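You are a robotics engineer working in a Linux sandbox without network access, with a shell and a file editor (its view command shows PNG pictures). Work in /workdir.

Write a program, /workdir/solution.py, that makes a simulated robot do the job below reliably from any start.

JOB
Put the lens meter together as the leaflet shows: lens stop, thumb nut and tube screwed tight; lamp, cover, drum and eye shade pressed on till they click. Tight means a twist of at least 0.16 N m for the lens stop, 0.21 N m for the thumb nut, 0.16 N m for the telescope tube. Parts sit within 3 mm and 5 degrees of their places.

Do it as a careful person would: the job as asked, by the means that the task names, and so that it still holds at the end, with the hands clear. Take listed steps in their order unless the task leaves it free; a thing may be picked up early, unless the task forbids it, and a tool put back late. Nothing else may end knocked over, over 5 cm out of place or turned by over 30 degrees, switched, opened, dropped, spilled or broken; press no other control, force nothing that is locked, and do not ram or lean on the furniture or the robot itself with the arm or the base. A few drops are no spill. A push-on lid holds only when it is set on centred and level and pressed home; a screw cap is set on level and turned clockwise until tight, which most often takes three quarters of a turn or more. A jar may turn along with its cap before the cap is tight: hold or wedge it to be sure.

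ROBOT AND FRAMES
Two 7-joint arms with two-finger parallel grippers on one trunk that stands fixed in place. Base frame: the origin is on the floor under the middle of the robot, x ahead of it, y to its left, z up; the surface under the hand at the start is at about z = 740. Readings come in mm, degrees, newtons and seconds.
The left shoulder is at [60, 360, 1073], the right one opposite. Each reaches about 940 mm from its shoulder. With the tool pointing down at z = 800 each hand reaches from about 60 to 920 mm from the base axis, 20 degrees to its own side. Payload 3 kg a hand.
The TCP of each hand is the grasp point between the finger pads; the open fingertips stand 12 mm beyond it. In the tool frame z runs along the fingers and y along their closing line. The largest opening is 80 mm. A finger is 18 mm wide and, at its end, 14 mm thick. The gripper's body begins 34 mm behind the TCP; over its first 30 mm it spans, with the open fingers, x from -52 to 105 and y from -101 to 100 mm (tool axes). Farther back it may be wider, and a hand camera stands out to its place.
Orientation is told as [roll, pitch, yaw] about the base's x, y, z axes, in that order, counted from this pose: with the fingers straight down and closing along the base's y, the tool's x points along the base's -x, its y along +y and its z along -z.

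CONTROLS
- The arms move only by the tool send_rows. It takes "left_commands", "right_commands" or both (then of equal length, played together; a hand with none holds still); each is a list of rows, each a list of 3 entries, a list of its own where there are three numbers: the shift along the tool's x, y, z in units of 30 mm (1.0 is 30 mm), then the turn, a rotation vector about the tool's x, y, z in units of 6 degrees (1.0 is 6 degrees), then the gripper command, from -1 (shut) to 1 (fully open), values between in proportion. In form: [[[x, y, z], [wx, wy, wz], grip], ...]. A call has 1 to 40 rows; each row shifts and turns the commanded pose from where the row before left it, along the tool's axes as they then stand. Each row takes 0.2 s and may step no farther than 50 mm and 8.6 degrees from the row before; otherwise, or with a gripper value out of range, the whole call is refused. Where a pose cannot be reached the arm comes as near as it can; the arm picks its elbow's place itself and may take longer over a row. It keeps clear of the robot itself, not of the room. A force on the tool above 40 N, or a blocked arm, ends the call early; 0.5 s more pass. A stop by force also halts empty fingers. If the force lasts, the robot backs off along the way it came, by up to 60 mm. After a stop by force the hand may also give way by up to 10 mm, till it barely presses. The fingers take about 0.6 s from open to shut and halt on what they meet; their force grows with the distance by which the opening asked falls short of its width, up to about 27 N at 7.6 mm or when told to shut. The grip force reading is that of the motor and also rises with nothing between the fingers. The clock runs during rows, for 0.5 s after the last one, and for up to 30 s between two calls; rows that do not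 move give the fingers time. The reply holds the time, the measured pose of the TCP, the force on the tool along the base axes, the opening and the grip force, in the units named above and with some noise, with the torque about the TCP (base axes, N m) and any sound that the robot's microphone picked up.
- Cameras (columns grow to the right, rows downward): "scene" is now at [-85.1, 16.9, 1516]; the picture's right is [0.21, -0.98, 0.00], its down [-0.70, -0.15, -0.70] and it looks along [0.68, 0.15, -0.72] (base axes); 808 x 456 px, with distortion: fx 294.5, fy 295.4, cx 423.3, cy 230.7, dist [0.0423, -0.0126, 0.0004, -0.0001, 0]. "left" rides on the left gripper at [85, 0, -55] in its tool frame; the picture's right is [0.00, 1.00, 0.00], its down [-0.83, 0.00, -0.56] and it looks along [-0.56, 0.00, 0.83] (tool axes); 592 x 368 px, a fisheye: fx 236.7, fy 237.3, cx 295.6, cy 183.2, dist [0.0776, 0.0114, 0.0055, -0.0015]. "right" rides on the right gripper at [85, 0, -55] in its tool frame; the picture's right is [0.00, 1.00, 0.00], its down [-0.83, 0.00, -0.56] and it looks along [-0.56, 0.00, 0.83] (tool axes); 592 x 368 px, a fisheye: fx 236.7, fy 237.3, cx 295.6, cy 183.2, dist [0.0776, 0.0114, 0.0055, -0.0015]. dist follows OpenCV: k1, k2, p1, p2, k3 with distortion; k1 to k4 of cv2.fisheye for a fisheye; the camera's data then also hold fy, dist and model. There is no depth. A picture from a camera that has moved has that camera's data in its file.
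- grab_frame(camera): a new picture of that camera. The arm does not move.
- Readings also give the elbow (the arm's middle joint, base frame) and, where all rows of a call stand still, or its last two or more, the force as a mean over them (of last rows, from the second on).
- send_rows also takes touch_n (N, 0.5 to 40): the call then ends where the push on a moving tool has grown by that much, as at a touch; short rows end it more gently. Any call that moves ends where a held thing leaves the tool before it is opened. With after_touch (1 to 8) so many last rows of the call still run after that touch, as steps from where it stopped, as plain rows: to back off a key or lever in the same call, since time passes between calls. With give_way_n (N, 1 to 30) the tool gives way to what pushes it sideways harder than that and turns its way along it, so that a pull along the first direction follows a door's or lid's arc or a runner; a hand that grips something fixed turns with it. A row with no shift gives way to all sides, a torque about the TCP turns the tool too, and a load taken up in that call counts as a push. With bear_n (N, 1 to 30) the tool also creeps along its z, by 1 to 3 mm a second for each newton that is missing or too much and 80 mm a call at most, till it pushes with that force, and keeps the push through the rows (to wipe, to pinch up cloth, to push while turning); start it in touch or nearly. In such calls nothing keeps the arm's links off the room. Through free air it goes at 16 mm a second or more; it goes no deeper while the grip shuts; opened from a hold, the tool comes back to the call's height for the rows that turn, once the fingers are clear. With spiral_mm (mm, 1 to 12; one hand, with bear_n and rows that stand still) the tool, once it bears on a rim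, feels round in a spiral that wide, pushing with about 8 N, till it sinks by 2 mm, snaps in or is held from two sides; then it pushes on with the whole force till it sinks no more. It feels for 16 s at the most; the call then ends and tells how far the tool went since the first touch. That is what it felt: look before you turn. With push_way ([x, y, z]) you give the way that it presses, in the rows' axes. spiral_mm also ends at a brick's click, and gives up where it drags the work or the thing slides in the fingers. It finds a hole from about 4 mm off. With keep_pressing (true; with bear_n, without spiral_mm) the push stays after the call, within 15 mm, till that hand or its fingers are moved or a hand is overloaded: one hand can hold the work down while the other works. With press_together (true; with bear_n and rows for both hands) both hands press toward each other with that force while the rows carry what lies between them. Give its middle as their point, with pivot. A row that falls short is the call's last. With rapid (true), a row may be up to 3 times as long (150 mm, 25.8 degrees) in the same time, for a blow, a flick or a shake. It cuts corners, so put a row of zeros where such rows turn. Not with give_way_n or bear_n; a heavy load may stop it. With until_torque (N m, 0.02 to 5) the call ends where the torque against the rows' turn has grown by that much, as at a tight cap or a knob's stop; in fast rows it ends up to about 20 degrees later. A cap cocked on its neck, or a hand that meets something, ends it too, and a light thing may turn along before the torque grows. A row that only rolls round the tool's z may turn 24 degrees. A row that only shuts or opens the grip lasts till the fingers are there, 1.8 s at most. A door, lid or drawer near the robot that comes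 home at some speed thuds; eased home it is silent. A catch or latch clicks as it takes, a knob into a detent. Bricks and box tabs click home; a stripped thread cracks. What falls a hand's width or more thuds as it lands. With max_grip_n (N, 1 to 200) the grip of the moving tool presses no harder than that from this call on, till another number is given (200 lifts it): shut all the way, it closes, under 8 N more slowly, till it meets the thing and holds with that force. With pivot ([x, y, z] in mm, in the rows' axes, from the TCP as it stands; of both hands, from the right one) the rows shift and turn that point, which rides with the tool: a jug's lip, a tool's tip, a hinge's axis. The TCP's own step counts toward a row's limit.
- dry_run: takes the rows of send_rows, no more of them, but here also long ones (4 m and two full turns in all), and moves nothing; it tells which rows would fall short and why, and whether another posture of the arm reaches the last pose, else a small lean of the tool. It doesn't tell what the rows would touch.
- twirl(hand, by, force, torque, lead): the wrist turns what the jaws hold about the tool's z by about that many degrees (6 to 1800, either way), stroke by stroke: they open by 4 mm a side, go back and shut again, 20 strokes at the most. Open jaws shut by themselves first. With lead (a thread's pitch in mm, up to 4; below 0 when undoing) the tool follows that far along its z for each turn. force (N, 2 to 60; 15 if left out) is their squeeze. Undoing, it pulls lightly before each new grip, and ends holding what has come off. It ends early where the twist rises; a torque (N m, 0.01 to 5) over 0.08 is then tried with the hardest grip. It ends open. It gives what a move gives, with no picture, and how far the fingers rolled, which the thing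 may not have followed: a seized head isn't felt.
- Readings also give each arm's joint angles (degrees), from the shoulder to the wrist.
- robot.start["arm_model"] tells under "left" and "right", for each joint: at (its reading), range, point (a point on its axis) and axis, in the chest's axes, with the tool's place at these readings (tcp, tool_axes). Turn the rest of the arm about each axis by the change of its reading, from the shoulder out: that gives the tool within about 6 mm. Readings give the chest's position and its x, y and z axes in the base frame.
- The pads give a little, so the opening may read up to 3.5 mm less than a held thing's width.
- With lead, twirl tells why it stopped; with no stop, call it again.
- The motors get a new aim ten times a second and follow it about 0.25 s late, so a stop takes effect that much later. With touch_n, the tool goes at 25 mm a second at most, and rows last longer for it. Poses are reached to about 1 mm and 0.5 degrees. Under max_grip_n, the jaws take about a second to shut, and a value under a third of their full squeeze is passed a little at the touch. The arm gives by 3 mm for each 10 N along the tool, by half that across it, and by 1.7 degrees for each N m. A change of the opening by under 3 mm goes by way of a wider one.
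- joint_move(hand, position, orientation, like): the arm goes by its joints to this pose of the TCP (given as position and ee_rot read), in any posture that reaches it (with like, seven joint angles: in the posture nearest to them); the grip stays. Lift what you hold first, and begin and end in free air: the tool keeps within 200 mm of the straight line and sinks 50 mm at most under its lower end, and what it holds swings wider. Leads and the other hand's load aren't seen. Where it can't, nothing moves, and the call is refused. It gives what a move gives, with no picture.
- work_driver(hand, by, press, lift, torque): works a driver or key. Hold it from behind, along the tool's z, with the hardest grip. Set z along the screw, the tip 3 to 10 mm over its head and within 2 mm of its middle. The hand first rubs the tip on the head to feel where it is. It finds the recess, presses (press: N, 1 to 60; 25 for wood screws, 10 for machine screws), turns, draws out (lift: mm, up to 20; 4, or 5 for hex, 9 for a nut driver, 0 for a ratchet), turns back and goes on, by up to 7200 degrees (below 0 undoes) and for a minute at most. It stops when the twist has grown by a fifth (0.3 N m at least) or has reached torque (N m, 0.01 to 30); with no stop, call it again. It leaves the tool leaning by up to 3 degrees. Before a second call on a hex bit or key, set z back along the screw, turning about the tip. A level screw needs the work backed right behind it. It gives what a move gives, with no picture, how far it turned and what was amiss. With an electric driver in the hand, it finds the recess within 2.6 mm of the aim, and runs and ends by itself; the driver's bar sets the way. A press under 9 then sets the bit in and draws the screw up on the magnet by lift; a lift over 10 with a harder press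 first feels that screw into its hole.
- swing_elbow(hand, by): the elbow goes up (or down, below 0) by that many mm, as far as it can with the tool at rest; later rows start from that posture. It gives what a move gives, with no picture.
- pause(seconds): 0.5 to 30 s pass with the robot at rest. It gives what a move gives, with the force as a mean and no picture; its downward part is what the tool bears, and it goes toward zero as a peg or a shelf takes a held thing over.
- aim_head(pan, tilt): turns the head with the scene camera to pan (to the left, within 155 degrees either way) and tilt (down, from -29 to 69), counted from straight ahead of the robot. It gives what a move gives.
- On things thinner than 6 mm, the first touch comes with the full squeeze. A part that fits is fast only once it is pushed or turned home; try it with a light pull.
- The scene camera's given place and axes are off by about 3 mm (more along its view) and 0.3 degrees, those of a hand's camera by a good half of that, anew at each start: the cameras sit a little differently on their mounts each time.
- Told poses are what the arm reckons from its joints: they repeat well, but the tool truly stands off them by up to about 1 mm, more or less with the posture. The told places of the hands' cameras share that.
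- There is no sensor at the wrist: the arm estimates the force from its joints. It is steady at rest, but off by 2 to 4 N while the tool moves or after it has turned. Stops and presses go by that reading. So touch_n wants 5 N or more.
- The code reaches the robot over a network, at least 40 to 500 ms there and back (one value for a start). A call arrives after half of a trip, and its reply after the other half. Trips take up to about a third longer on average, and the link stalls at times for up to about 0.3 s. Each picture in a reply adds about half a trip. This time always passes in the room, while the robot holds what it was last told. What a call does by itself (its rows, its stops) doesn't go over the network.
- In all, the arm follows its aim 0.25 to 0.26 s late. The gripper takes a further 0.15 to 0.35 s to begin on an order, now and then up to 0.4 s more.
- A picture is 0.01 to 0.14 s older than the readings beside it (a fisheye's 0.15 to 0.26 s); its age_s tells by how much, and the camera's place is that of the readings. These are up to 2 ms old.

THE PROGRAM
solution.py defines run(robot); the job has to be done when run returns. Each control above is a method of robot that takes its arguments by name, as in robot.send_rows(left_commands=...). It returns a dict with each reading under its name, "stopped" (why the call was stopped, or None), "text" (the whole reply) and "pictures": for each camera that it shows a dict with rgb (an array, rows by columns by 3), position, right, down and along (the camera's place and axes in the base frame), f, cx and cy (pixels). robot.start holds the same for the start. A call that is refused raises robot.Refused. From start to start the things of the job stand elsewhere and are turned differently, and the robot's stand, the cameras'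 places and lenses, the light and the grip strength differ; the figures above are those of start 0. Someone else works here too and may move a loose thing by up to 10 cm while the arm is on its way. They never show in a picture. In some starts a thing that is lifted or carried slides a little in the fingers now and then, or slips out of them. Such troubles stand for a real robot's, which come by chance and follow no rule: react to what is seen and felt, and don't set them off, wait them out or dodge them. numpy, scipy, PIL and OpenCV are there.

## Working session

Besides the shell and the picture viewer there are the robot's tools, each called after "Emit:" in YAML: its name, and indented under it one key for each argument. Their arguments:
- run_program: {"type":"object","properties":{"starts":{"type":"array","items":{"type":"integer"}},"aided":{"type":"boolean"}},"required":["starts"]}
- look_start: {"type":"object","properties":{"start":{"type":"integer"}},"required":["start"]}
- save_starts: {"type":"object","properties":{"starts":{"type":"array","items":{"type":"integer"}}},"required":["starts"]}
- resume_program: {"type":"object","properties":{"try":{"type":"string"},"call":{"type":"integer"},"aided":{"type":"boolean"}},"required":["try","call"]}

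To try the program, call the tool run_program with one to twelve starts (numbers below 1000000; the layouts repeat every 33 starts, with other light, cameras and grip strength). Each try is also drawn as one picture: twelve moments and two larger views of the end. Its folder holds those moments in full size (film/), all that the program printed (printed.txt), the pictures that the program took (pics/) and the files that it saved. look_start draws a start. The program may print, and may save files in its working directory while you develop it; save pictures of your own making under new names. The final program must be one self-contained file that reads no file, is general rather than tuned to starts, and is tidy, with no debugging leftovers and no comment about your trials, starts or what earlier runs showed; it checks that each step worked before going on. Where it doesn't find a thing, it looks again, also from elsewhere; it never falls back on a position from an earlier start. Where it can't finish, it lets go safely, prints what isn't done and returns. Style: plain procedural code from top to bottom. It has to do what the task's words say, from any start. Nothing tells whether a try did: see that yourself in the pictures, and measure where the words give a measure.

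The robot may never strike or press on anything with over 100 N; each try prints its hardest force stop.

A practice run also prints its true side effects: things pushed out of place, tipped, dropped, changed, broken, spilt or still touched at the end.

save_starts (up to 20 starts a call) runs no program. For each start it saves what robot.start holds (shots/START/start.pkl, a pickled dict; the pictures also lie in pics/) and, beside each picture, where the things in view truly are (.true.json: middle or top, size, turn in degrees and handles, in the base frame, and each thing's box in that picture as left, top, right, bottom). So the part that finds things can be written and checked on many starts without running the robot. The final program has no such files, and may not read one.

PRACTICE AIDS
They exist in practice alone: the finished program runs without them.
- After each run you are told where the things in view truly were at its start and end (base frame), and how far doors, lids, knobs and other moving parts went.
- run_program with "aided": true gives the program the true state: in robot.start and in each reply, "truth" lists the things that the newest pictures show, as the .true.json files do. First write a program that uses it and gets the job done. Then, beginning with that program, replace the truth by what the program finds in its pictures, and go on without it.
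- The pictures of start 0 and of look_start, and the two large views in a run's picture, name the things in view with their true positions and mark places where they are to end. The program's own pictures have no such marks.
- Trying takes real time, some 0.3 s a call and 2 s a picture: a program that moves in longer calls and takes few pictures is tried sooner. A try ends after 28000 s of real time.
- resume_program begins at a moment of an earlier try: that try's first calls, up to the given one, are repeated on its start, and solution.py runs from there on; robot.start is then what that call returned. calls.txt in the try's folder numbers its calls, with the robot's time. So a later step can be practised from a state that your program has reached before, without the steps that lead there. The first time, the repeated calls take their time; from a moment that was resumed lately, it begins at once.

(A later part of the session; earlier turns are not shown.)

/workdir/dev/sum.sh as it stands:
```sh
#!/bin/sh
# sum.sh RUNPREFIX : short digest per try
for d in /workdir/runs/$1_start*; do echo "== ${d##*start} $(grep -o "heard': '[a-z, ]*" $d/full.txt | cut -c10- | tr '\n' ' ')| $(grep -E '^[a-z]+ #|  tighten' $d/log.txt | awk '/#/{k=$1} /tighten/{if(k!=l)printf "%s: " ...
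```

Emit:
run_program:
  starts: [68,69,70,77,78,80,83,85,87,91,95,96]

```text
start 68: the program ran to its end; ended at 1184 s after 702 calls; force stops 0; side effects: none; picture: runs/024_start68/film.png
truly, at the start (base frame, mm): meter base middle [684.0, 52.0, 823.0], turned -84.0 degrees; battery middle [499.0, 422.0, 764.0], turned 35.0 degrees; battery middle [511.0, 55.0, 764.0], turned -148.0 degrees; axis wheel middle [788.0, 217.0, 746.0], turned 126.0 degrees; marker pad middle [836.0, 331.0, 747.0], turned -120.0 degrees; lens table middle [625.0, 202.0, 749.0], turned 26.0 degrees; marker arm middle [502.0, -311.0, 750.0], turned 89.0 degrees; marker pin middle [686.0, 262.0, 753.0], turned 175.0 degrees; marker pin middle [478.0, 124.0, 753.0], turned -109.0 degrees; marker pin middle [482.0, -79.0, 753.0], turned -152.0 degrees; telescope bridge middle [685.0, -141.0, 753.0], turned -80.0 degrees; eyepiece middle [545.0, -54.0, 756.0], turned 79.0 degrees; battery cover middle [761.0, 305.0, 751.0], turned 41.0 degrees; target lamp middle [650.0, 330.0, 752.0], turned 6.0 degrees; lens stop middle [602.0, 342.0, 762.0], turned -152.0 degrees; power drum middle [538.0, 120.0, 750.0], turned 110.0 degrees
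truly, at the end (base frame, mm): meter base middle [685.0, 53.0, 823.0], turned -84.0 degrees; axis wheel middle [679.0, 52.0, 786.0], turned 163.0 degrees; marker pad middle [650.0, -9.0, 787.0], turned -84.0 degrees; lens table middle [716.0, 56.0, 837.0], turned 96.0 degrees; marker arm middle [663.0, -7.0, 821.0], turned -84.0 degrees; marker pin middle [631.0, -10.0, 823.0], turned -165.0 degrees; marker pin middle [669.0, -6.0, 824.0], turned -143.0 degrees; marker pin middle [650.0, -8.0, 824.0], turned -176.0 degrees; telescope bridge middle [719.0, 56.0, 878.0], turned -84.0 degrees; eyepiece middle [678.0, 52.0, 913.0], turned 74.0 degrees; battery cover middle [612.0, 89.0, 792.0], turned 96.0 degrees; lens stop middle [678.0, 52.0, 815.0], turned -173.0 degrees; power drum middle [669.0, 105.0, 790.0], turned 85.0 degrees; thumb nut middle [756.0, 60.0, 898.0], turned -160.0 degrees; telescope tube middle [679.0, 52.0, 889.0], turned -79.0 degrees; eye shade middle [678.0, 52.0, 931.0], turned -141.0 degrees
Setback: the tube slipped.
All done.

start 69: the program ran to its end; ended at 1129 s after 615 calls; force stops 0; side effects: none; picture: runs/024_start69/film.png
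truly, at the start (base frame, mm): meter base middle [689.0, -16.0, 823.0], turned -94.0 degrees; battery middle [486.0, 47.0, 764.0], turned 105.0 degrees; battery middle [533.0, 65.0, 764.0], turned 179.0 degrees; axis wheel middle [649.0, 139.0, 746.0], turned -107.0 degrees; marker pad middle [831.0, 301.0, 747.0], turned -113.0 degrees; lens table middle [695.0, 244.0, 749.0], turned -53.0 degrees; marker arm middle [539.0, -155.0, 750.0], turned -48.0 degrees; marker pin middle [599.0, -180.0, 753.0], turned 83.0 degrees; marker pin middle [714.0, 165.0, 753.0], turned 116.0 degrees; marker pin middle [565.0, -93.0, 753.0], turned -102.0 degrees; telescope bridge middle [557.0, -277.0, 753.0], turned 163.0 degrees; eyepiece middle [710.0, -178.0, 756.0], turned -58.0 degrees; battery cover middle [584.0, 154.0, 751.0], turned -86.0 degrees; target lamp middle [798.0, 104.0, 752.0], turned 85.0 degrees; lens stop middle [611.0, 276.0, 762.0], turned 20.0 degrees; power drum middle [743.0, 115.0, 750.0], turned 9.0 degrees
truly, at the end (base frame, mm): meter base middle [689.0, -16.0, 823.0], turned -94.0 degrees; axis wheel middle [683.0, -15.0, 786.0], turned -81.0 degrees; marker pad middle [644.0, -71.0, 787.0], turned 86.0 degrees; lens table middle [719.0, -18.0, 837.0], turned -94.0 degrees; marker arm middle [657.0, -72.0, 821.0], turned -94.0 degrees; marker pin middle [662.0, -72.0, 824.0], turned 138.0 degrees; marker pin middle [643.0, -71.0, 824.0], turned 162.0 degrees; marker pin middle [624.0, -69.0, 823.0], turned 12.0 degrees; telescope bridge middle [722.0, -18.0, 878.0], turned -94.0 degrees; eyepiece middle [682.0, -15.0, 913.0], turned -92.0 degrees; battery cover middle [623.0, 32.0, 792.0], turned -94.0 degrees; lens stop middle [682.0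, -15.0, 815.0], turned -4.0 degrees; power drum middle [682.0, 39.0, 790.0], turned 45.0 degrees; thumb nut middle [760.0, -21.0, 898.0], turned -17.0 degrees; telescope tube middle [682.0, -15.0, 889.0], turned 111.0 degrees; eye shade middle [682.0, -15.0, 931.0], turned -6.0 degrees
All done.

start 70: the program ran to its end; ended at 1374 s after 802 calls; force stops 0; side effects: none; picture: runs/024_start70/film.png
truly, at the start (base frame, mm): meter base middle [664.0, -110.0, 823.0], turned -90.0 degrees; battery middle [739.0, -2.0, 764.0], turned -101.0 degrees; battery middle [566.0, 196.0, 764.0], turned 73.0 degrees; axis wheel middle [520.0, -68.0, 746.0], turned -39.0 degrees; marker pad middle [765.0, 100.0, 747.0], turned 111.0 degrees; lens table middle [674.0, 50.0, 749.0], turned 58.0 degrees; marker arm middle [628.0, -442.0, 750.0], turned -10.0 degrees; marker pin middle [746.0, 159.0, 753.0], turned -54.0 degrees; marker pin middle [690.0, 140.0, 753.0], turned -71.0 degrees; marker pin middle [761.0, 54.0, 753.0], turned 176.0 degrees; telescope bridge middle [622.0, -277.0, 753.0], turned -28.0 degrees; eyepiece middle [502.0, -439.0, 756.0], turned 9.0 degrees; battery cover middle [582.0, 48.0, 751.0], turned 75.0 degrees; target lamp middle [573.0, 137.0, 752.0], turned -94.0 degrees; lens stop middle [645.0, 151.0, 762.0], turned 160.0 degrees; power drum middle [841.0, 168.0, 750.0], turned 154.0 degrees
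truly, at the end (base frame, mm): meter base middle [665.0, -110.0, 823.0], turned -92.0 degrees; axis wheel middle [659.0, -110.0, 786.0], turned -31.0 degrees; marker pad middle [622.0, -166.0, 787.0], turned -92.0 degrees; lens table middle [696.0, -111.0, 837.0], turned 88.0 degrees; marker arm middle [635.0, -167.0, 821.0], turned -92.0 degrees; marker pin middle [622.0, -166.0, 824.0], turned -37.0 degrees; marker pin middle [640.0, -166.0, 824.0], turned -63.0 degrees; marker pin middle [603.0, -165.0, 823.0], turned -64.0 degrees; telescope bridge middle [698.0, -112.0, 878.0], turned -92.0 degrees; eyepiece middle [658.0, -111.0, 913.0], turned 29.0 degrees; battery cover middle [598.0, -65.0, 792.0], turned 87.0 degrees; lens stop middle [658.0, -110.0, 815.0], turned 148.0 degrees; power drum middle [656.0, -56.0, 790.0], turned 91.0 degrees; thumb nut middle [736.0, -112.0, 898.0], turned -98.0 degrees; telescope tube middle [658.0, -110.0, 889.0], turned 115.0 degrees; eye shade middle [658.0, -111.0, 931.0], turned 21.0 degrees
Setback: the pin slipped.
Setback: the eyepiece slipped.
All done.

start 77: the program ran to its end; ended at 1321 s after 711 calls; force stops 2, the hardest at 40 N; side effects: none; picture: runs/024_start77/film.png
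truly, at the start (base frame, mm): meter base middle [511.0, 233.0, 823.0], turned -89.0 degrees; battery middle [533.0, 347.0, 764.0], turned -175.0 degrees; battery middle [504.0, 431.0, 764.0], turned 54.0 degrees; axis wheel middle [353.0, 213.0, 746.0], turned 180.0 degrees; marker pad middle [601.0, 497.0, 747.0], turned -115.0 degrees; lens table middle [709.0, 458.0, 749.0], turned 120.0 degrees; marker arm middle [495.0, 94.0, 750.0], turned -94.0 degrees; marker pin middle [317.0, 328.0, 753.0], turned -34.0 degrees; marker pin middle [542.0, 411.0, 753.0], turned -8.0 degrees; telescope bridge middle [487.0, 21.0, 753.0], turned 81.0 degrees; eyepiece middle [366.0, -5.0, 756.0], turned 37.0 degrees; battery cover middle [444.0, 501.0, 751.0], turned 95.0 degrees; target lamp middle [385.0, 140.0, 752.0], turned 105.0 degrees; lens stop middle [454.0, 393.0, 762.0], turned -154.0 degrees; power drum middle [608.0, 110.0, 750.0], turned 169.0 degrees; thumb nut middle [408.0, -143.0, 747.0], turned -15.0 degrees
truly, at the end (base frame, mm): meter base middle [511.0, 232.0, 823.0], turned -89.0 degrees; axis wheel middle [505.0, 232.0, 786.0], turned 130.0 degrees; marker pad middle [470.0, 173.0, 787.0], turned -89.0 degrees; lens table middle [541.0, 233.0, 837.0], turned 91.0 degrees; marker arm middle [484.0, 174.0, 821.0], turned -89.0 degrees; marker pin middle [470.0, 174.0, 824.0], turned -74.0 degrees; marker pin middle [451.0, 173.0, 823.0], turned -128.0 degrees; marker pin middle [489.0, 173.0, 824.0], turned -47.0 degrees; telescope bridge middle [544.0, 233.0, 878.0], turned -89.0 degrees; eyepiece middle [504.0, 232.0, 913.0], turned 39.0 degrees; battery cover middle [441.0, 274.0, 792.0], turned 91.0 degrees; lens stop middle [504.0, 232.0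, 815.0], turned -43.0 degrees; power drum middle [499.0, 286.0, 790.0], turned 140.0 degrees; thumb nut middle [582.0, 234.0, 898.0], turned -17.0 degrees; telescope tube middle [504.0, 232.0, 889.0], turned 168.0 degrees; eye shade middle [504.0, 232.0, 931.0], turned -149.0 degrees
Setback: no hand can take the pin to its place.
All done.

start 78: the program ran to its end; ended at 1122 s after 596 calls; force stops 0; side effects: none; picture: runs/024_start78/film.png
truly, at the start (base frame, mm): meter base middle [684.0, 32.0, 823.0], turned -96.0 degrees; battery middle [543.0, 159.0, 764.0], turned -159.0 degrees; battery middle [678.0, 352.0, 764.0], turned 30.0 degrees; axis wheel middle [611.0, 271.0, 746.0], turned -79.0 degrees; marker pad middle [690.0, 272.0, 747.0], turned -114.0 degrees; lens table middle [828.0, 356.0, 749.0], turned 180.0 degrees; marker arm middle [520.0, 20.0, 750.0], turned 17.0 degrees; marker pin middle [788.0, 214.0, 753.0], turned 154.0 degrees; marker pin middle [469.0, 262.0, 753.0], turned -61.0 degrees; marker pin middle [469.0, 50.0, 753.0], turned -109.0 degrees; telescope bridge middle [553.0, -133.0, 753.0], turned 89.0 degrees; eyepiece middle [658.0, -282.0, 756.0], turned -105.0 degrees; battery cover middle [746.0, 168.0, 751.0], turned -78.0 degrees; target lamp middle [865.0, 228.0, 752.0], turned 40.0 degrees; lens stop middle [628.0, 387.0, 762.0], turned 176.0 degrees; power drum middle [622.0, 154.0, 750.0], turned -17.0 degrees
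truly, at the end (base frame, mm): meter base middle [684.0, 32.0, 823.0], turned -96.0 degrees; axis wheel middle [678.0, 32.0, 786.0], turned 35.0 degrees; marker pad middle [637.0, -22.0, 787.0], turned -96.0 degrees; lens table middle [714.0, 28.0, 837.0], turned 84.0 degrees; marker arm middle [650.0, -23.0, 821.0], turned -96.0 degrees; marker pin middle [617.0, -19.0, 823.0], turned 158.0 degrees; marker pin middle [636.0, -21.0, 824.0], turned -57.0 degrees; marker pin middle [655.0, -23.0, 824.0], turned -165.0 degrees; telescope bridge middle [718.0, 28.0, 878.0], turned -96.0 degrees; eyepiece middle [678.0, 32.0, 913.0], turned -71.0 degrees; battery cover middle [620.0, 82.0, 792.0], turned -96.0 degrees; lens stop middle [677.0, 32.0, 815.0], turned 150.0 degrees; power drum middle [679.0, 87.0, 790.0], turned -3.0 degrees; thumb nut middle [755.0, 24.0, 898.0], turned 110.0 degrees; telescope tube middle [677.0, 32.0, 889.0], turned 12.0 degrees; eye shade middle [678.0, 32.0, 931.0], turned 31.0 degrees
All done.

start 80: the program ran to its end; ended at 1094 s after 643 calls; force stops 0; side effects: none; picture: runs/024_start80/film.png
truly, at the start (base frame, mm): meter base middle [630.0, -166.0, 823.0], turned -89.0 degrees; battery middle [498.0, -76.0, 764.0], turned 8.0 degrees; battery middle [713.0, 60.0, 764.0], turned -113.0 degrees; axis wheel middle [810.0, -45.0, 746.0], turned 166.0 degrees; marker pad middle [721.0, 198.0, 747.0], turned 78.0 degrees; lens table middle [631.0, 146.0, 749.0], turned 168.0 degrees; marker arm middle [465.0, -284.0, 750.0], turned 48.0 degrees; marker pin middle [672.0, 104.0, 753.0], turned -143.0 degrees; marker pin middle [633.0, 10.0, 753.0], turned -147.0 degrees; marker pin middle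 [509.0, 56.0, 753.0], turned 41.0 degrees; telescope bridge middle [547.0, -378.0, 753.0], turned -94.0 degrees; eyepiece middle [576.0, -473.0, 756.0], turned -88.0 degrees; battery cover middle [452.0, -207.0, 751.0], turned -171.0 degrees; target lamp middle [832.0, 70.0, 752.0], turned 10.0 degrees; lens stop middle [577.0, 46.0, 762.0], turned 135.0 degrees; power drum middle [453.0, -144.0, 750.0], turned -59.0 degrees
truly, at the end (base frame, mm): meter base middle [630.0, -166.0, 823.0], turned -89.0 degrees; axis wheel middle [623.0, -167.0, 786.0], turned 177.0 degrees; marker pad middle [589.0, -225.0, 787.0], turned 91.0 degrees; lens table middle [660.0, -165.0, 837.0], turned -89.0 degrees; marker arm middle [603.0, -225.0, 821.0], turned -89.0 degrees; marker pin middle [607.0, -225.0, 824.0], turned -176.0 degrees; marker pin middle [589.0, -225.0, 824.0], turned -176.0 degrees; marker pin middle [569.0, -225.0, 823.0], turned 42.0 degrees; telescope bridge middle [663.0, -166.0, 878.0], turned -89.0 degrees; eyepiece middle [623.0, -167.0, 913.0], turned -57.0 degrees; battery cover middle [560.0, -124.0, 792.0], turned -90.0 degrees; lens stop middle [623.0, -166.0, 815.0], turned 137.0 degrees; power drum middle [618.0, -112.0, 790.0], turned -78.0 degrees; thumb nut middle [701.0, -165.0, 898.0], turned -154.0 degrees; telescope tube middle [623.0, -167.0, 889.0], turned 77.0 degrees; eye shade middle [623.0, -167.0, 931.0], turned -128.0 degrees
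Setback: the table is not where it was.
All done.

start 83: the program ran to its end; ended at 1184 s after 647 calls; force stops 0; side effects: none; picture: runs/024_start83/film.png
truly, at the start (base frame, mm): meter base middle [650.0, 7.0, 823.0], turned -93.0 degrees; battery middle [558.0, -109.0, 764.0], turned -109.0 degrees; battery middle [570.0, 203.0, 764.0], turned -40.0 degrees; axis wheel middle [784.0, 177.0, 746.0], turned -141.0 degrees; marker pad middle [719.0, 333.0, 747.0], turned -133.0 degrees; lens table middle [707.0, 275.0, 749.0], turned 0.0 degrees; marker arm middle [682.0, -164.0, 750.0], turned 163.0 degrees; marker pin middle [502.0, 21.0, 753.0], turned -103.0 degrees; marker pin middle [476.0, -14.0, 753.0], turned -78.0 degrees; marker pin middle [618.0, 238.0, 753.0], turned 36.0 degrees; telescope bridge middle [550.0, -232.0, 753.0], turned -98.0 degrees; eyepiece middle [748.0, -130.0, 756.0], turned -148.0 degrees; battery cover middle [495.0, -102.0, 751.0], turned -15.0 degrees; target lamp middle [472.0, 92.0, 752.0], turned 14.0 degrees; lens stop middle [585.0, 321.0, 762.0], turned 24.0 degrees; power drum middle [674.0, 212.0, 750.0], turned 160.0 degrees
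truly, at the end (base frame, mm): meter base middle [650.0, 7.0, 823.0], turned -93.0 degrees; axis wheel middle [643.0, 7.0, 786.0], turned 176.0 degrees; marker pad middle [604.0, -48.0, 787.0], turned 87.0 degrees; lens table middle [680.0, 5.0, 837.0], turned -93.0 degrees; marker arm middle [619.0, -49.0, 821.0], turned -93.0 degrees; telescope bridge middle [683.0, 6.0, 878.0], turned -93.0 degrees; eyepiece middle [642.0, 8.0, 913.0], turned -91.0 degrees; battery cover middle [583.0, 54.0, 792.0], turned 86.0 degrees; lens stop middle [643.0, 8.0, 815.0], turned -9.0 degrees; power drum middle [642.0, 62.0, 790.0], turned 108.0 degrees; thumb nut middle [721.0, 4.0, 898.0], turned 11.0 degrees; telescope tube middle [642.0, 8.0, 889.0], turned -138.0 degrees; eye shade middle [642.0, 8.0, 931.0], turned -55.0 degrees; hand nut middle [523.0, 610.0, 878.0], turned -90.0 degrees; clamp flange middle [523.0, 610.0, 859.0], turned -90.0 degrees; cloth carton middle [518.0, 878.0, 749.0], turned 0.0 degrees
Setback: the bridge is not where it was.
All done.

start 85: the program ran to its end; ended at 1014 s after 652 calls; force stops 0; side effects: none; picture: runs/024_start85/film.png
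truly, at the start (base frame, mm): meter base middle [664.0, -10.0, 823.0], turned -90.0 degrees; battery middle [536.0, 51.0, 764.0], turned 67.0 degrees; battery middle [793.0, 49.0, 764.0], turned 72.0 degrees; axis wheel middle [608.0, 209.0, 746.0], turned -99.0 degrees; marker pad middle [823.0, 250.0, 747.0], turned 54.0 degrees; lens table middle [786.0, 128.0, 749.0], turned 170.0 degrees; marker arm middle [497.0, -104.0, 750.0], turned -167.0 degrees; marker pin middle [589.0, 271.0, 753.0], turned 77.0 degrees; marker pin middle [507.0, 322.0, 753.0], turned 56.0 degrees; marker pin middle [577.0, 311.0, 753.0], turned 112.0 degrees; telescope bridge middle [563.0, -243.0, 753.0], turned 62.0 degrees; eyepiece middle [693.0, -207.0, 756.0], turned 61.0 degrees; battery cover middle [731.0, 251.0, 751.0], turned -125.0 degrees; target lamp middle [562.0, 104.0, 752.0], turned 68.0 degrees; lens stop middle [508.0, -7.0, 762.0], turned 162.0 degrees; power drum middle [655.0, 302.0, 750.0], turned 155.0 degrees
truly, at the end (base frame, mm): meter base middle [664.0, -10.0, 823.0], turned -90.0 degrees; axis wheel middle [658.0, -10.0, 786.0], turned -99.0 degrees; marker pad middle [623.0, -67.0, 787.0], turned 90.0 degrees; lens table middle [695.0, -10.0, 837.0], turned -90.0 degrees; marker arm middle [636.0, -68.0, 821.0], turned -90.0 degrees; marker pin middle [622.0, -67.0, 824.0], turned 86.0 degrees; marker pin middle [603.0, -67.0, 823.0], turned 136.0 degrees; marker pin middle [641.0, -67.0, 824.0], turned 132.0 degrees; telescope bridge middle [698.0, -10.0, 878.0], turned -90.0 degrees; eyepiece middle [658.0, -10.0, 913.0], turned 81.0 degrees; battery cover middle [596.0, 34.0, 792.0], turned -91.0 degrees; lens stop middle [657.0, -10.0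, 815.0], turned 152.0 degrees; power drum middle [654.0, 44.0, 790.0], turned 105.0 degrees; thumb nut middle [735.0, -10.0, 898.0], turned -123.0 degrees; telescope tube middle [657.0, -10.0, 889.0], turned 6.0 degrees; eye shade middle [658.0, -10.0, 931.0], turned 47.0 degrees
All done.

start 87: the program ran to its end; ended at 1283 s after 718 calls; force stops 0; side effects: none; picture: runs/024_start87/film.png
truly, at the start (base frame, mm): meter base middle [640.0, -147.0, 823.0], turned -90.0 degrees; battery middle [861.0, -71.0, 764.0], turned 64.0 degrees; battery middle [430.0, 139.0, 764.0], turned -117.0 degrees; axis wheel middle [578.0, 28.0, 746.0], turned -158.0 degrees; marker pad middle [713.0, -20.0, 747.0], turned 32.0 degrees; lens table middle [834.0, 80.0, 749.0], turned 69.0 degrees; marker arm middle [637.0, -423.0, 750.0], turned 173.0 degrees; marker pin middle [510.0, -60.0, 753.0], turned 65.0 degrees; marker pin middle [527.0, 176.0, 753.0], turned 90.0 degrees; marker pin middle [671.0, -338.0, 753.0], turned 51.0 degrees; telescope bridge middle [501.0, -370.0, 753.0], turned -89.0 degrees; eyepiece middle [546.0, -272.0, 756.0], turned 150.0 degrees; battery cover middle [459.0, -122.0, 751.0], turned -17.0 degrees; target lamp middle [555.0, 98.0, 752.0], turned 53.0 degrees; lens stop middle [636.0, 155.0, 762.0], turned -95.0 degrees; power drum middle [800.0, -62.0, 750.0], turned 108.0 degrees
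truly, at the end (base frame, mm): meter base middle [641.0, -147.0, 823.0], turned -91.0 degrees; axis wheel middle [634.0, -147.0, 786.0], turned -109.0 degrees; marker pad middle [599.0, -203.0, 787.0], turned 89.0 degrees; lens table middle [671.0, -147.0, 837.0], turned -91.0 degrees; marker arm middle [612.0, -204.0, 821.0], turned -91.0 degrees; marker pin middle [579.0, -204.0, 823.0], turned -12.0 degrees; marker pin middle [617.0, -205.0, 824.0], turned 78.0 degrees; marker pin middle [598.0, -204.0, 824.0], turned 101.0 degrees; telescope bridge middle [675.0, -148.0, 878.0], turned -91.0 degrees; eyepiece middle [634.0, -147.0, 913.0], turned 139.0 degrees; battery cover middle [572.0, -103.0, 792.0], turned 89.0 degrees; lens stop middle [634.0, -147.0, 815.0], turned -126.0 degrees; power drum middle [631.0, -93.0, 790.0], turned 147.0 degrees; thumb nut middle [712.0, -148.0, 898.0], turned 37.0 degrees; telescope tube middle [634.0, -147.0, 889.0], turned 1.0 degrees; eye shade middle [634.0, -147.0, 931.0], turned -123.0 degrees
Setback: the lamp is not where it was.
All done.

start 91: the program ran to its end; ended at 1548 s after 712 calls; force stops 0; side effects: none; picture: runs/024_start91/film.png
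truly, at the start (base frame, mm): meter base middle [714.0, -10.0, 823.0], turned -90.0 degrees; battery middle [764.0, 112.0, 764.0], turned -39.0 degrees; battery middle [536.0, -75.0, 764.0], turned 1.0 degrees; axis wheel middle [653.0, 222.0, 746.0], turned -116.0 degrees; marker pad middle [847.0, 132.0, 747.0], turned 33.0 degrees; lens table middle [836.0, 257.0, 749.0], turned -125.0 degrees; marker arm middle [651.0, -149.0, 750.0], turned 67.0 degrees; marker pin middle [560.0, 18.0, 753.0], turned 178.0 degrees; marker pin middle [545.0, -46.0, 753.0], turned -80.0 degrees; telescope bridge middle [613.0, -240.0, 753.0], turned -102.0 degrees; eyepiece middle [639.0, -418.0, 756.0], turned 173.0 degrees; battery cover middle [697.0, 150.0, 751.0], turned 174.0 degrees; target lamp middle [705.0, 328.0, 752.0], turned -47.0 degrees; lens stop middle [760.0, 243.0, 762.0], turned -36.0 degrees; power drum middle [762.0, 162.0, 750.0], turned -90.0 degrees; thumb nut middle [789.0, -142.0, 747.0], turned 46.0 degrees
truly, at the end (base frame, mm): meter base middle [714.0, -10.0, 823.0], turned -90.0 degrees; axis wheel middle [708.0, -10.0, 786.0], turned -135.0 degrees; marker pad middle [671.0, -68.0, 787.0], turned 90.0 degrees; lens table middle [744.0, -10.0, 837.0], turned 90.0 degrees; marker arm middle [686.0, -68.0, 821.0], turned -90.0 degrees; marker pin middle [691.0, -68.0, 824.0], turned 178.0 degrees; marker pin middle [672.0, -67.0, 824.0], turned -125.0 degrees; telescope bridge middle [748.0, -10.0, 878.0], turned -90.0 degrees; eyepiece middle [708.0, -10.0, 913.0], turned -147.0 degrees; battery cover middle [645.0, 33.0, 792.0], turned -90.0 degrees; lens stop middle [707.0, -10.0, 815.0], turned -57.0 degrees; power drum middle [703.0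, 44.0, 790.0], turned -110.0 degrees; thumb nut middle [785.0, -10.0, 898.0], turned 50.0 degrees; telescope tube middle [707.0, -10.0, 889.0], turned 158.0 degrees; eye shade middle [708.0, -10.0, 931.0], turned 144.0 degrees; hand nut middle [573.0, 610.0, 878.0], turned -90.0 degrees
Setback: the pin slipped.
All done.

start 95: the program ran to its end; ended at 1427 s after 765 calls; force stops 0; side effects: none; picture: runs/024_start95/film.png
truly, at the start (base frame, mm): meter base middle [632.0, -63.0, 823.0], turned -91.0 degrees; battery middle [735.0, 220.0, 764.0], turned 111.0 degrees; battery middle [488.0, -142.0, 764.0], turned -6.0 degrees; axis wheel middle [552.0, 105.0, 746.0], turned 143.0 degrees; marker pad middle [787.0, 231.0, 747.0], turned -34.0 degrees; lens table middle [803.0, 59.0, 749.0], turned 16.0 degrees; marker arm middle [578.0, -210.0, 750.0], turned -94.0 degrees; marker pin middle [667.0, -184.0, 753.0], turned 122.0 degrees; marker pin middle [499.0, 16.0, 753.0], turned -92.0 degrees; marker pin middle [715.0, -170.0, 753.0], turned 18.0 degrees; telescope bridge middle [619.0, -375.0, 753.0], turned 159.0 degrees; eyepiece middle [472.0, -346.0, 756.0], turned 175.0 degrees; battery cover middle [708.0, 125.0, 751.0], turned 172.0 degrees; target lamp middle [481.0, -20.0, 752.0], turned -140.0 degrees; lens stop middle [552.0, 235.0, 762.0], turned 148.0 degrees; power drum middle [667.0, 193.0, 750.0], turned 140.0 degrees
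truly, at the end (base frame, mm): meter base middle [634.0, -63.0, 823.0], turned -93.0 degrees; axis wheel middle [627.0, -63.0, 786.0], turned -114.0 degrees; marker pad middle [590.0, -119.0, 787.0], turned -93.0 degrees; lens table middle [664.0, -64.0, 837.0], turned -92.0 degrees; marker arm middle [603.0, -120.0, 821.0], turned -93.0 degrees; marker pin middle [609.0, -120.0, 824.0], turned 50.0 degrees; marker pin middle [590.0, -119.0, 824.0], turned 136.0 degrees; marker pin middle [571.0, -118.0, 823.0], turned -113.0 degrees; telescope bridge middle [667.0, -65.0, 878.0], turned -92.0 degrees; eyepiece middle [627.0, -63.0, 913.0], turned -158.0 degrees; battery cover middle [567.0, -17.0, 792.0], turned -93.0 degrees; lens stop middle [627.0, -63.0, 815.0], turned 124.0 degrees; power drum middle [625.0, -9.0, 790.0], turned 67.0 degrees; thumb nut middle [705.0, -66.0, 898.0], turned -28.0 degrees; telescope tube middle [626.0, -63.0, 889.0], turned 82.0 degrees; eye shade middle [627.0, -63.0, 931.0], turned -81.0 degrees
Setback: the wheel slipped.
Setback: the cover is not where it was.
All done.

start 96: the program ran to its end; ended at 1085 s after 658 calls; force stops 0; side effects: none; picture: runs/024_start96/film.png
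truly, at the start (base frame, mm): meter base middle [614.0, 40.0, 823.0], turned -90.0 degrees; battery middle [738.0, 269.0, 764.0], turned -24.0 degrees; battery middle [542.0, 347.0, 764.0], turned 86.0 degrees; axis wheel middle [585.0, 286.0, 746.0], turned 33.0 degrees; marker pad middle [556.0, 188.0, 747.0], turned 16.0 degrees; lens table middle [782.0, 129.0, 749.0], turned 12.0 degrees; marker arm middle [475.0, -94.0, 750.0], turned 24.0 degrees; marker pin middle [461.0, 127.0, 753.0], turned -29.0 degrees; marker pin middle [714.0, 332.0, 753.0], turned 78.0 degrees; marker pin middle [468.0, 10.0, 753.0], turned 138.0 degrees; telescope bridge middle [549.0, -193.0, 753.0], turned -88.0 degrees; eyepiece middle [501.0, -270.0, 756.0], turned 30.0 degrees; battery cover middle [649.0, 173.0, 751.0], turned 155.0 degrees; target lamp middle [420.0, 272.0, 752.0], turned 146.0 degrees; lens stop middle [801.0, 254.0, 762.0], turned -71.0 degrees; power drum middle [467.0, 74.0, 750.0], turned -117.0 degrees
truly, at the end (base frame, mm): meter base middle [615.0, 40.0, 823.0], turned -91.0 degrees; axis wheel middle [608.0, 40.0, 786.0], turned 152.0 degrees; marker pad middle [572.0, -17.0, 787.0], turned 89.0 degrees; lens table middle [645.0, 39.0, 837.0], turned -91.0 degrees; marker arm middle [585.0, -17.0, 821.0], turned -91.0 degrees; marker pin middle [553.0, -16.0, 823.0], turned 50.0 degrees; marker pin middle [572.0, -17.0, 824.0], turned 36.0 degrees; marker pin middle [591.0, -17.0, 824.0], turned 127.0 degrees; telescope bridge middle [648.0, 39.0, 878.0], turned -91.0 degrees; eyepiece middle [607.0, 41.0, 913.0], turned 59.0 degrees; battery cover middle [547.0, 84.0, 792.0], turned -91.0 degrees; lens stop middle [608.0, 40.0, 815.0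], turned -92.0 degrees; power drum middle [605.0, 94.0, 790.0], turned -149.0 degrees; thumb nut middle [686.0, 38.0, 898.0], turned -29.0 degrees; telescope tube middle [607.0, 40.0, 889.0], turned -149.0 degrees; eye shade middle [607.0, 41.0, 931.0], turned -72.0 degrees
All done.
```

```bash
cd /workdir && sh dev/sum.sh 024
```

```text
== 68 snap snap snap snap | stop: 0.21s nut: 0.14s 0.08s tube: 0.61  | g23.8
     cover:  press [-0.47  0.21 -0.06]
     bridge:  spiral [-1.07 -0.27 -0.15]
     tube:SETBACK 534 the tube slipped
== 69 snap snap snap snap | stop: 0.37 nut: 0.48 tube: 0.79  | g41.7
== 70 snap snap snap thud snap | stop: 0.33s nut: 0.22s 0.2s tube: 0.25s 0.22s  | g20.8
     cover:  press [0.28 0.01 0.35]
     drum:  spiral [-0.05  0.35  3.28]
     drum:  press [-0.55  1.05  0.58]
     arm:  SLID 2.0 0.47 0.69
     pin:SETBACK 333 the pin slipped
     pin:  spiral [ 2.02  2.62 -2.65]
     eyepiece:SETBACK 716 the eyepiece slipped
== 77 snap snap snap snap | stop: 0.56 nut: 0.03s tube: 0.52  | g28.7
     battery:    #69 the force on the tool passed its limit at 40 N (the readings are from after the st
     battery:    #88 the force on the tool passed its limit at 40 N (the readings are from after the st
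     cover:  press [-0.51  0.36  0.34]
     pin:SETBACK 395 no hand can take the pin to its place
== 78 snap snap snap snap | stop: 0.58 nut: 0.14s tube: 0.56s  | g29.7
     drum:  spiral [0.34 1.05 1.05]
== 80 snap snap snap snap | stop: 0.78 nut: 0.33s tube: 0.38  | g43.9
     table:SETBACK 234 the table is not where it was
     nut:  spiral [-0.55  0.13 -0.22]
== 83 snap snap snap snap | stop: 0.8 nut: 0.38 tube: 0.67  | g43.8
     wheel:  spiral [-0.11 -0.58 -7.62]
     bridge:SETBACK 372 the bridge is not where it was
== 85 snap snap snap snap | stop: 0.48 nut: 0.17s 0.21s tube: 0.54  | g26.7
== 87 snap snap snap snap | stop: 0.43 nut: 0.19s 0.3s tube: 0.48  | g25.7
     lamp:SETBACK 38 the lamp is not where it was
     battery:  spiral [2.37 1.29 0.42]
     wheel:  spiral [-1.24  0.46 -8.24]
== 91 snap snap snap snap | stop: 0.38 nut: 0.18s tube: 0.77  | g37.7
     pin:SETBACK 336 the pin slipped
     pin:  SLID 2.0 0.09 0.28
== 95 snap thud snap snap snap | stop: 0.45 nut: 0.16s 0.27s tube: 0.52s  | g22.8
     wheel:SETBACK 88 the wheel slipped
     cover:SETBACK 144 the cover is not where it was
     arm:  spiral [-0.38 -0.32 -1.02]
== 96 snap snap snap snap | stop: 0.51 nut: 0.13s 0.34s tube: 0.44s  | g24.5
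     drum:  spiral [-0.11  1.26  1.89]
```

```bash
cd /workdir && ls && ls runs 2>/dev/null | tail -30
```

```text
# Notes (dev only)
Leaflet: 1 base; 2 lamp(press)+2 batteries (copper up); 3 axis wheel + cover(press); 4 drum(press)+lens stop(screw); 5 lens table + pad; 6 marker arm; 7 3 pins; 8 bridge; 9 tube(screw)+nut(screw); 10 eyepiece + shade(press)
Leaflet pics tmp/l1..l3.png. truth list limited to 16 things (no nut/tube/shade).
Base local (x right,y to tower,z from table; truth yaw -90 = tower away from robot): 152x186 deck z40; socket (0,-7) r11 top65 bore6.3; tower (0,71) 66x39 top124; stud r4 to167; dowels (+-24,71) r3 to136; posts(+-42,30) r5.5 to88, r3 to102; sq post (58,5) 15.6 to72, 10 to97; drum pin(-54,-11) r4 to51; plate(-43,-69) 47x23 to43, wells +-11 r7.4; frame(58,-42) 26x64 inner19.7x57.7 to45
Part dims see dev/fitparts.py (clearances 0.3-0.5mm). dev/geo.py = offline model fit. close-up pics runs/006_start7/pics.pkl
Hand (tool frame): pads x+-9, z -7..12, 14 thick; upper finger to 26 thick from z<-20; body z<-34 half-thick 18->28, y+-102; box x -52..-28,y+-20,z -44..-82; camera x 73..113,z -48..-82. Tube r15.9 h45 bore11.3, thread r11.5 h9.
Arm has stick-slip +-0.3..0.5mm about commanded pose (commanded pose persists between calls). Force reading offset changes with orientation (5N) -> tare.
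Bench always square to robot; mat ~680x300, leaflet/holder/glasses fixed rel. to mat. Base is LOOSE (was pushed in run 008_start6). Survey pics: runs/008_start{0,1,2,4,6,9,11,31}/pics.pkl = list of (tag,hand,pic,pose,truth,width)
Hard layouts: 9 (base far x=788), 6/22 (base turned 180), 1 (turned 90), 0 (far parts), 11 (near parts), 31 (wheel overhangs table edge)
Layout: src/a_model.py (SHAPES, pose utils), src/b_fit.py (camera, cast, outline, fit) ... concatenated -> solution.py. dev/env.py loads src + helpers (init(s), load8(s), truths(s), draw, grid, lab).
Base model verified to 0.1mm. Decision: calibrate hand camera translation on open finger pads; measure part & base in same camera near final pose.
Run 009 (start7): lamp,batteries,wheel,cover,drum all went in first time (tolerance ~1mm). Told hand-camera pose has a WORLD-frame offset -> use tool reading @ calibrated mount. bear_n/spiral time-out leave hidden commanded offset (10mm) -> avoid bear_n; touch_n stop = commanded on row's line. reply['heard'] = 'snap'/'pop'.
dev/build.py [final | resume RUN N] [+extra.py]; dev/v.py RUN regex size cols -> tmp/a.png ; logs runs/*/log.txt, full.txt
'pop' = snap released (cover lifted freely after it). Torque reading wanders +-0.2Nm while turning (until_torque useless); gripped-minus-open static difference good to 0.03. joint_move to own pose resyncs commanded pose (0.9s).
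Stop: lead 2mm, rests at z58.5, home z53 after ~1050deg; 12N grip slips at ~0.27Nm. Table OK at first go. Fingertip press 6N gave 'snap' on cover.
Planner NONE cases (hand body vs base/leaflet): 5,6,11,12,18,20,22,25,29 arm; 8,14 pad; 10 cover; 11 drum; 21 battery/table; 24,25,29 pin; 29,30 table; 25 eyepiece (dev/t8.py S.. ; dev/t11.py S:kind draws). Ideas: shallow grips, skewed grips, roll, push, move base.
dev
pics
runs
shots
solution.py
src
start0
tmp
022_start20
022_start26
022_start4
023_start33
023_start34
023_start38
023_start39
023_start40
023_start41
023_start42
023_start43
023_start46
023_start48
023_start49
023_start51
024_start68
024_start69
024_start70
024_start77
024_start78
024_start80
024_start83
024_start85
024_start87
024_start91
024_start95
024_start96
mock2
mock3
mock7
```

```bash
cd /workdir && ls runs/024_start91 && grep -n -i "pin" runs/024_start91/log.txt | head -80; cat dev/v.py
```

```text
calls.txt
ck_131.pkl
ck_150.pkl
ck_19.pkl
ck_246.pkl
ck_266.pkl
ck_285.pkl
ck_324.pkl
ck_338.pkl
ck_385.pkl
ck_39.pkl
ck_422.pkl
ck_460.pkl
ck_479.pkl
ck_58.pkl
ck_594.pkl
ck_660.pkl
ck_679.pkl
ck_77.pkl
ck_96.pkl
film
film.png
full.txt
log.txt
pics
printed.txt
solution.py
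views.bin
views.pkl
12:found pin 0.75 [560.  18. 757.] 
15:found pin 0.62 [546. -47. 757.] 
18:found pin 0.61 [832. -88. 757.] 
116:pin #324 t=625.1 left pitch 0->-0 yaw -20->-10 w10 cost 0.3  
121:SETBACK 336 the pin slipped
123:     lead 0.64 pin [591.22 -52.14 744.89]
124:     lead 0.47 pin [590.45 -51.11 748.53]
125:     lead 0.37 pin [588.67 -49.47 757.07]
127:     maybe pin 0.73 [560.  18. 757.] 
128:     maybe pin 0.72 [560.  18. 757.] 
129:found pin 0.66 [591. -52. 745.] up [-1.  0.  0.]
131:pin #367 t=745.9 left pitch 0->0 yaw 0->0 w10 cost 0.4  
139:pin #385 t=804.7 left pitch 16->16 yaw 3->180 w10.0 cost 13.5  VIA [ 559.89 -131.7 ]
143:pin #402 t=867.1 left pitch -66->24 yaw 180->-30 w10 cost 7.8  
152:pin #422 t=928.2 right pitch 0->-0 yaw 125->-0 w10 cost 25.5 SLANT [-31.  -7.  24.] VIA [ 704.34 -341.3 ]
158:pin #441 t=997.5 right pitch -0->-0 yaw -0->-0 w10 cost 0.2  
"""v.py RUN pattern [size cols] -> tmp/a.png of recorded overlays;  pattern '#12,13' = raw views"""
import sys,glob,pickle,re,cv2,numpy as np
from env import grid,lab,load
V,S=load(sys.argv[1])
size=int(sys.argv[3]) if len(sys.argv)>3 else 240; cols=int(sys.argv[4]) if len(sys.argv)>4 else 6
ims=[]
if sys.argv[2][0]=='#':
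    for n in map(int,sys.argv[2][1:].split(',')):
        n=min(V,key=lambda k:abs(k-n)); ims.append(lab(cv2.resize(np.uint8(V[n]['rgb'])[::-1,::-1,::-1],None,fx=size/592,fy=size/592,interpolation=cv2.INTER_CUBIC),n))
for n,tag,uv,last,items in S:
    if not re.search(sys.argv[2],f'{n} {tag}'): continue
    rgb=np.uint8(V[n]['rgb'])
    c,r=((last.min(0)+last.max(0))/2,np.ptp(last,axis=0).max()/2+25) if len(last) else (np.array([296,184]),184)
    z=size/2/r; M=np.array([[-z,0,size/2+z*c[0]],[0,-z,size/2+z*c[1]]])
    im=cv2.warpAffine(rgb[...,::-1],M,(size,size),flags=cv2.INTER_CUBIC)
    for u in uv@M[:,:2].T+M[:,2]: cv2.circle(im,tuple((u*16).astype(int)),7,(255,0,255),-1,cv2.LINE_AA,4)
    ims.append(lab(im,f'{n} {tag}'))
cv2.imwrite('/workdir/tmp/a.png',grid(ims,min(cols,len(ims))))
```

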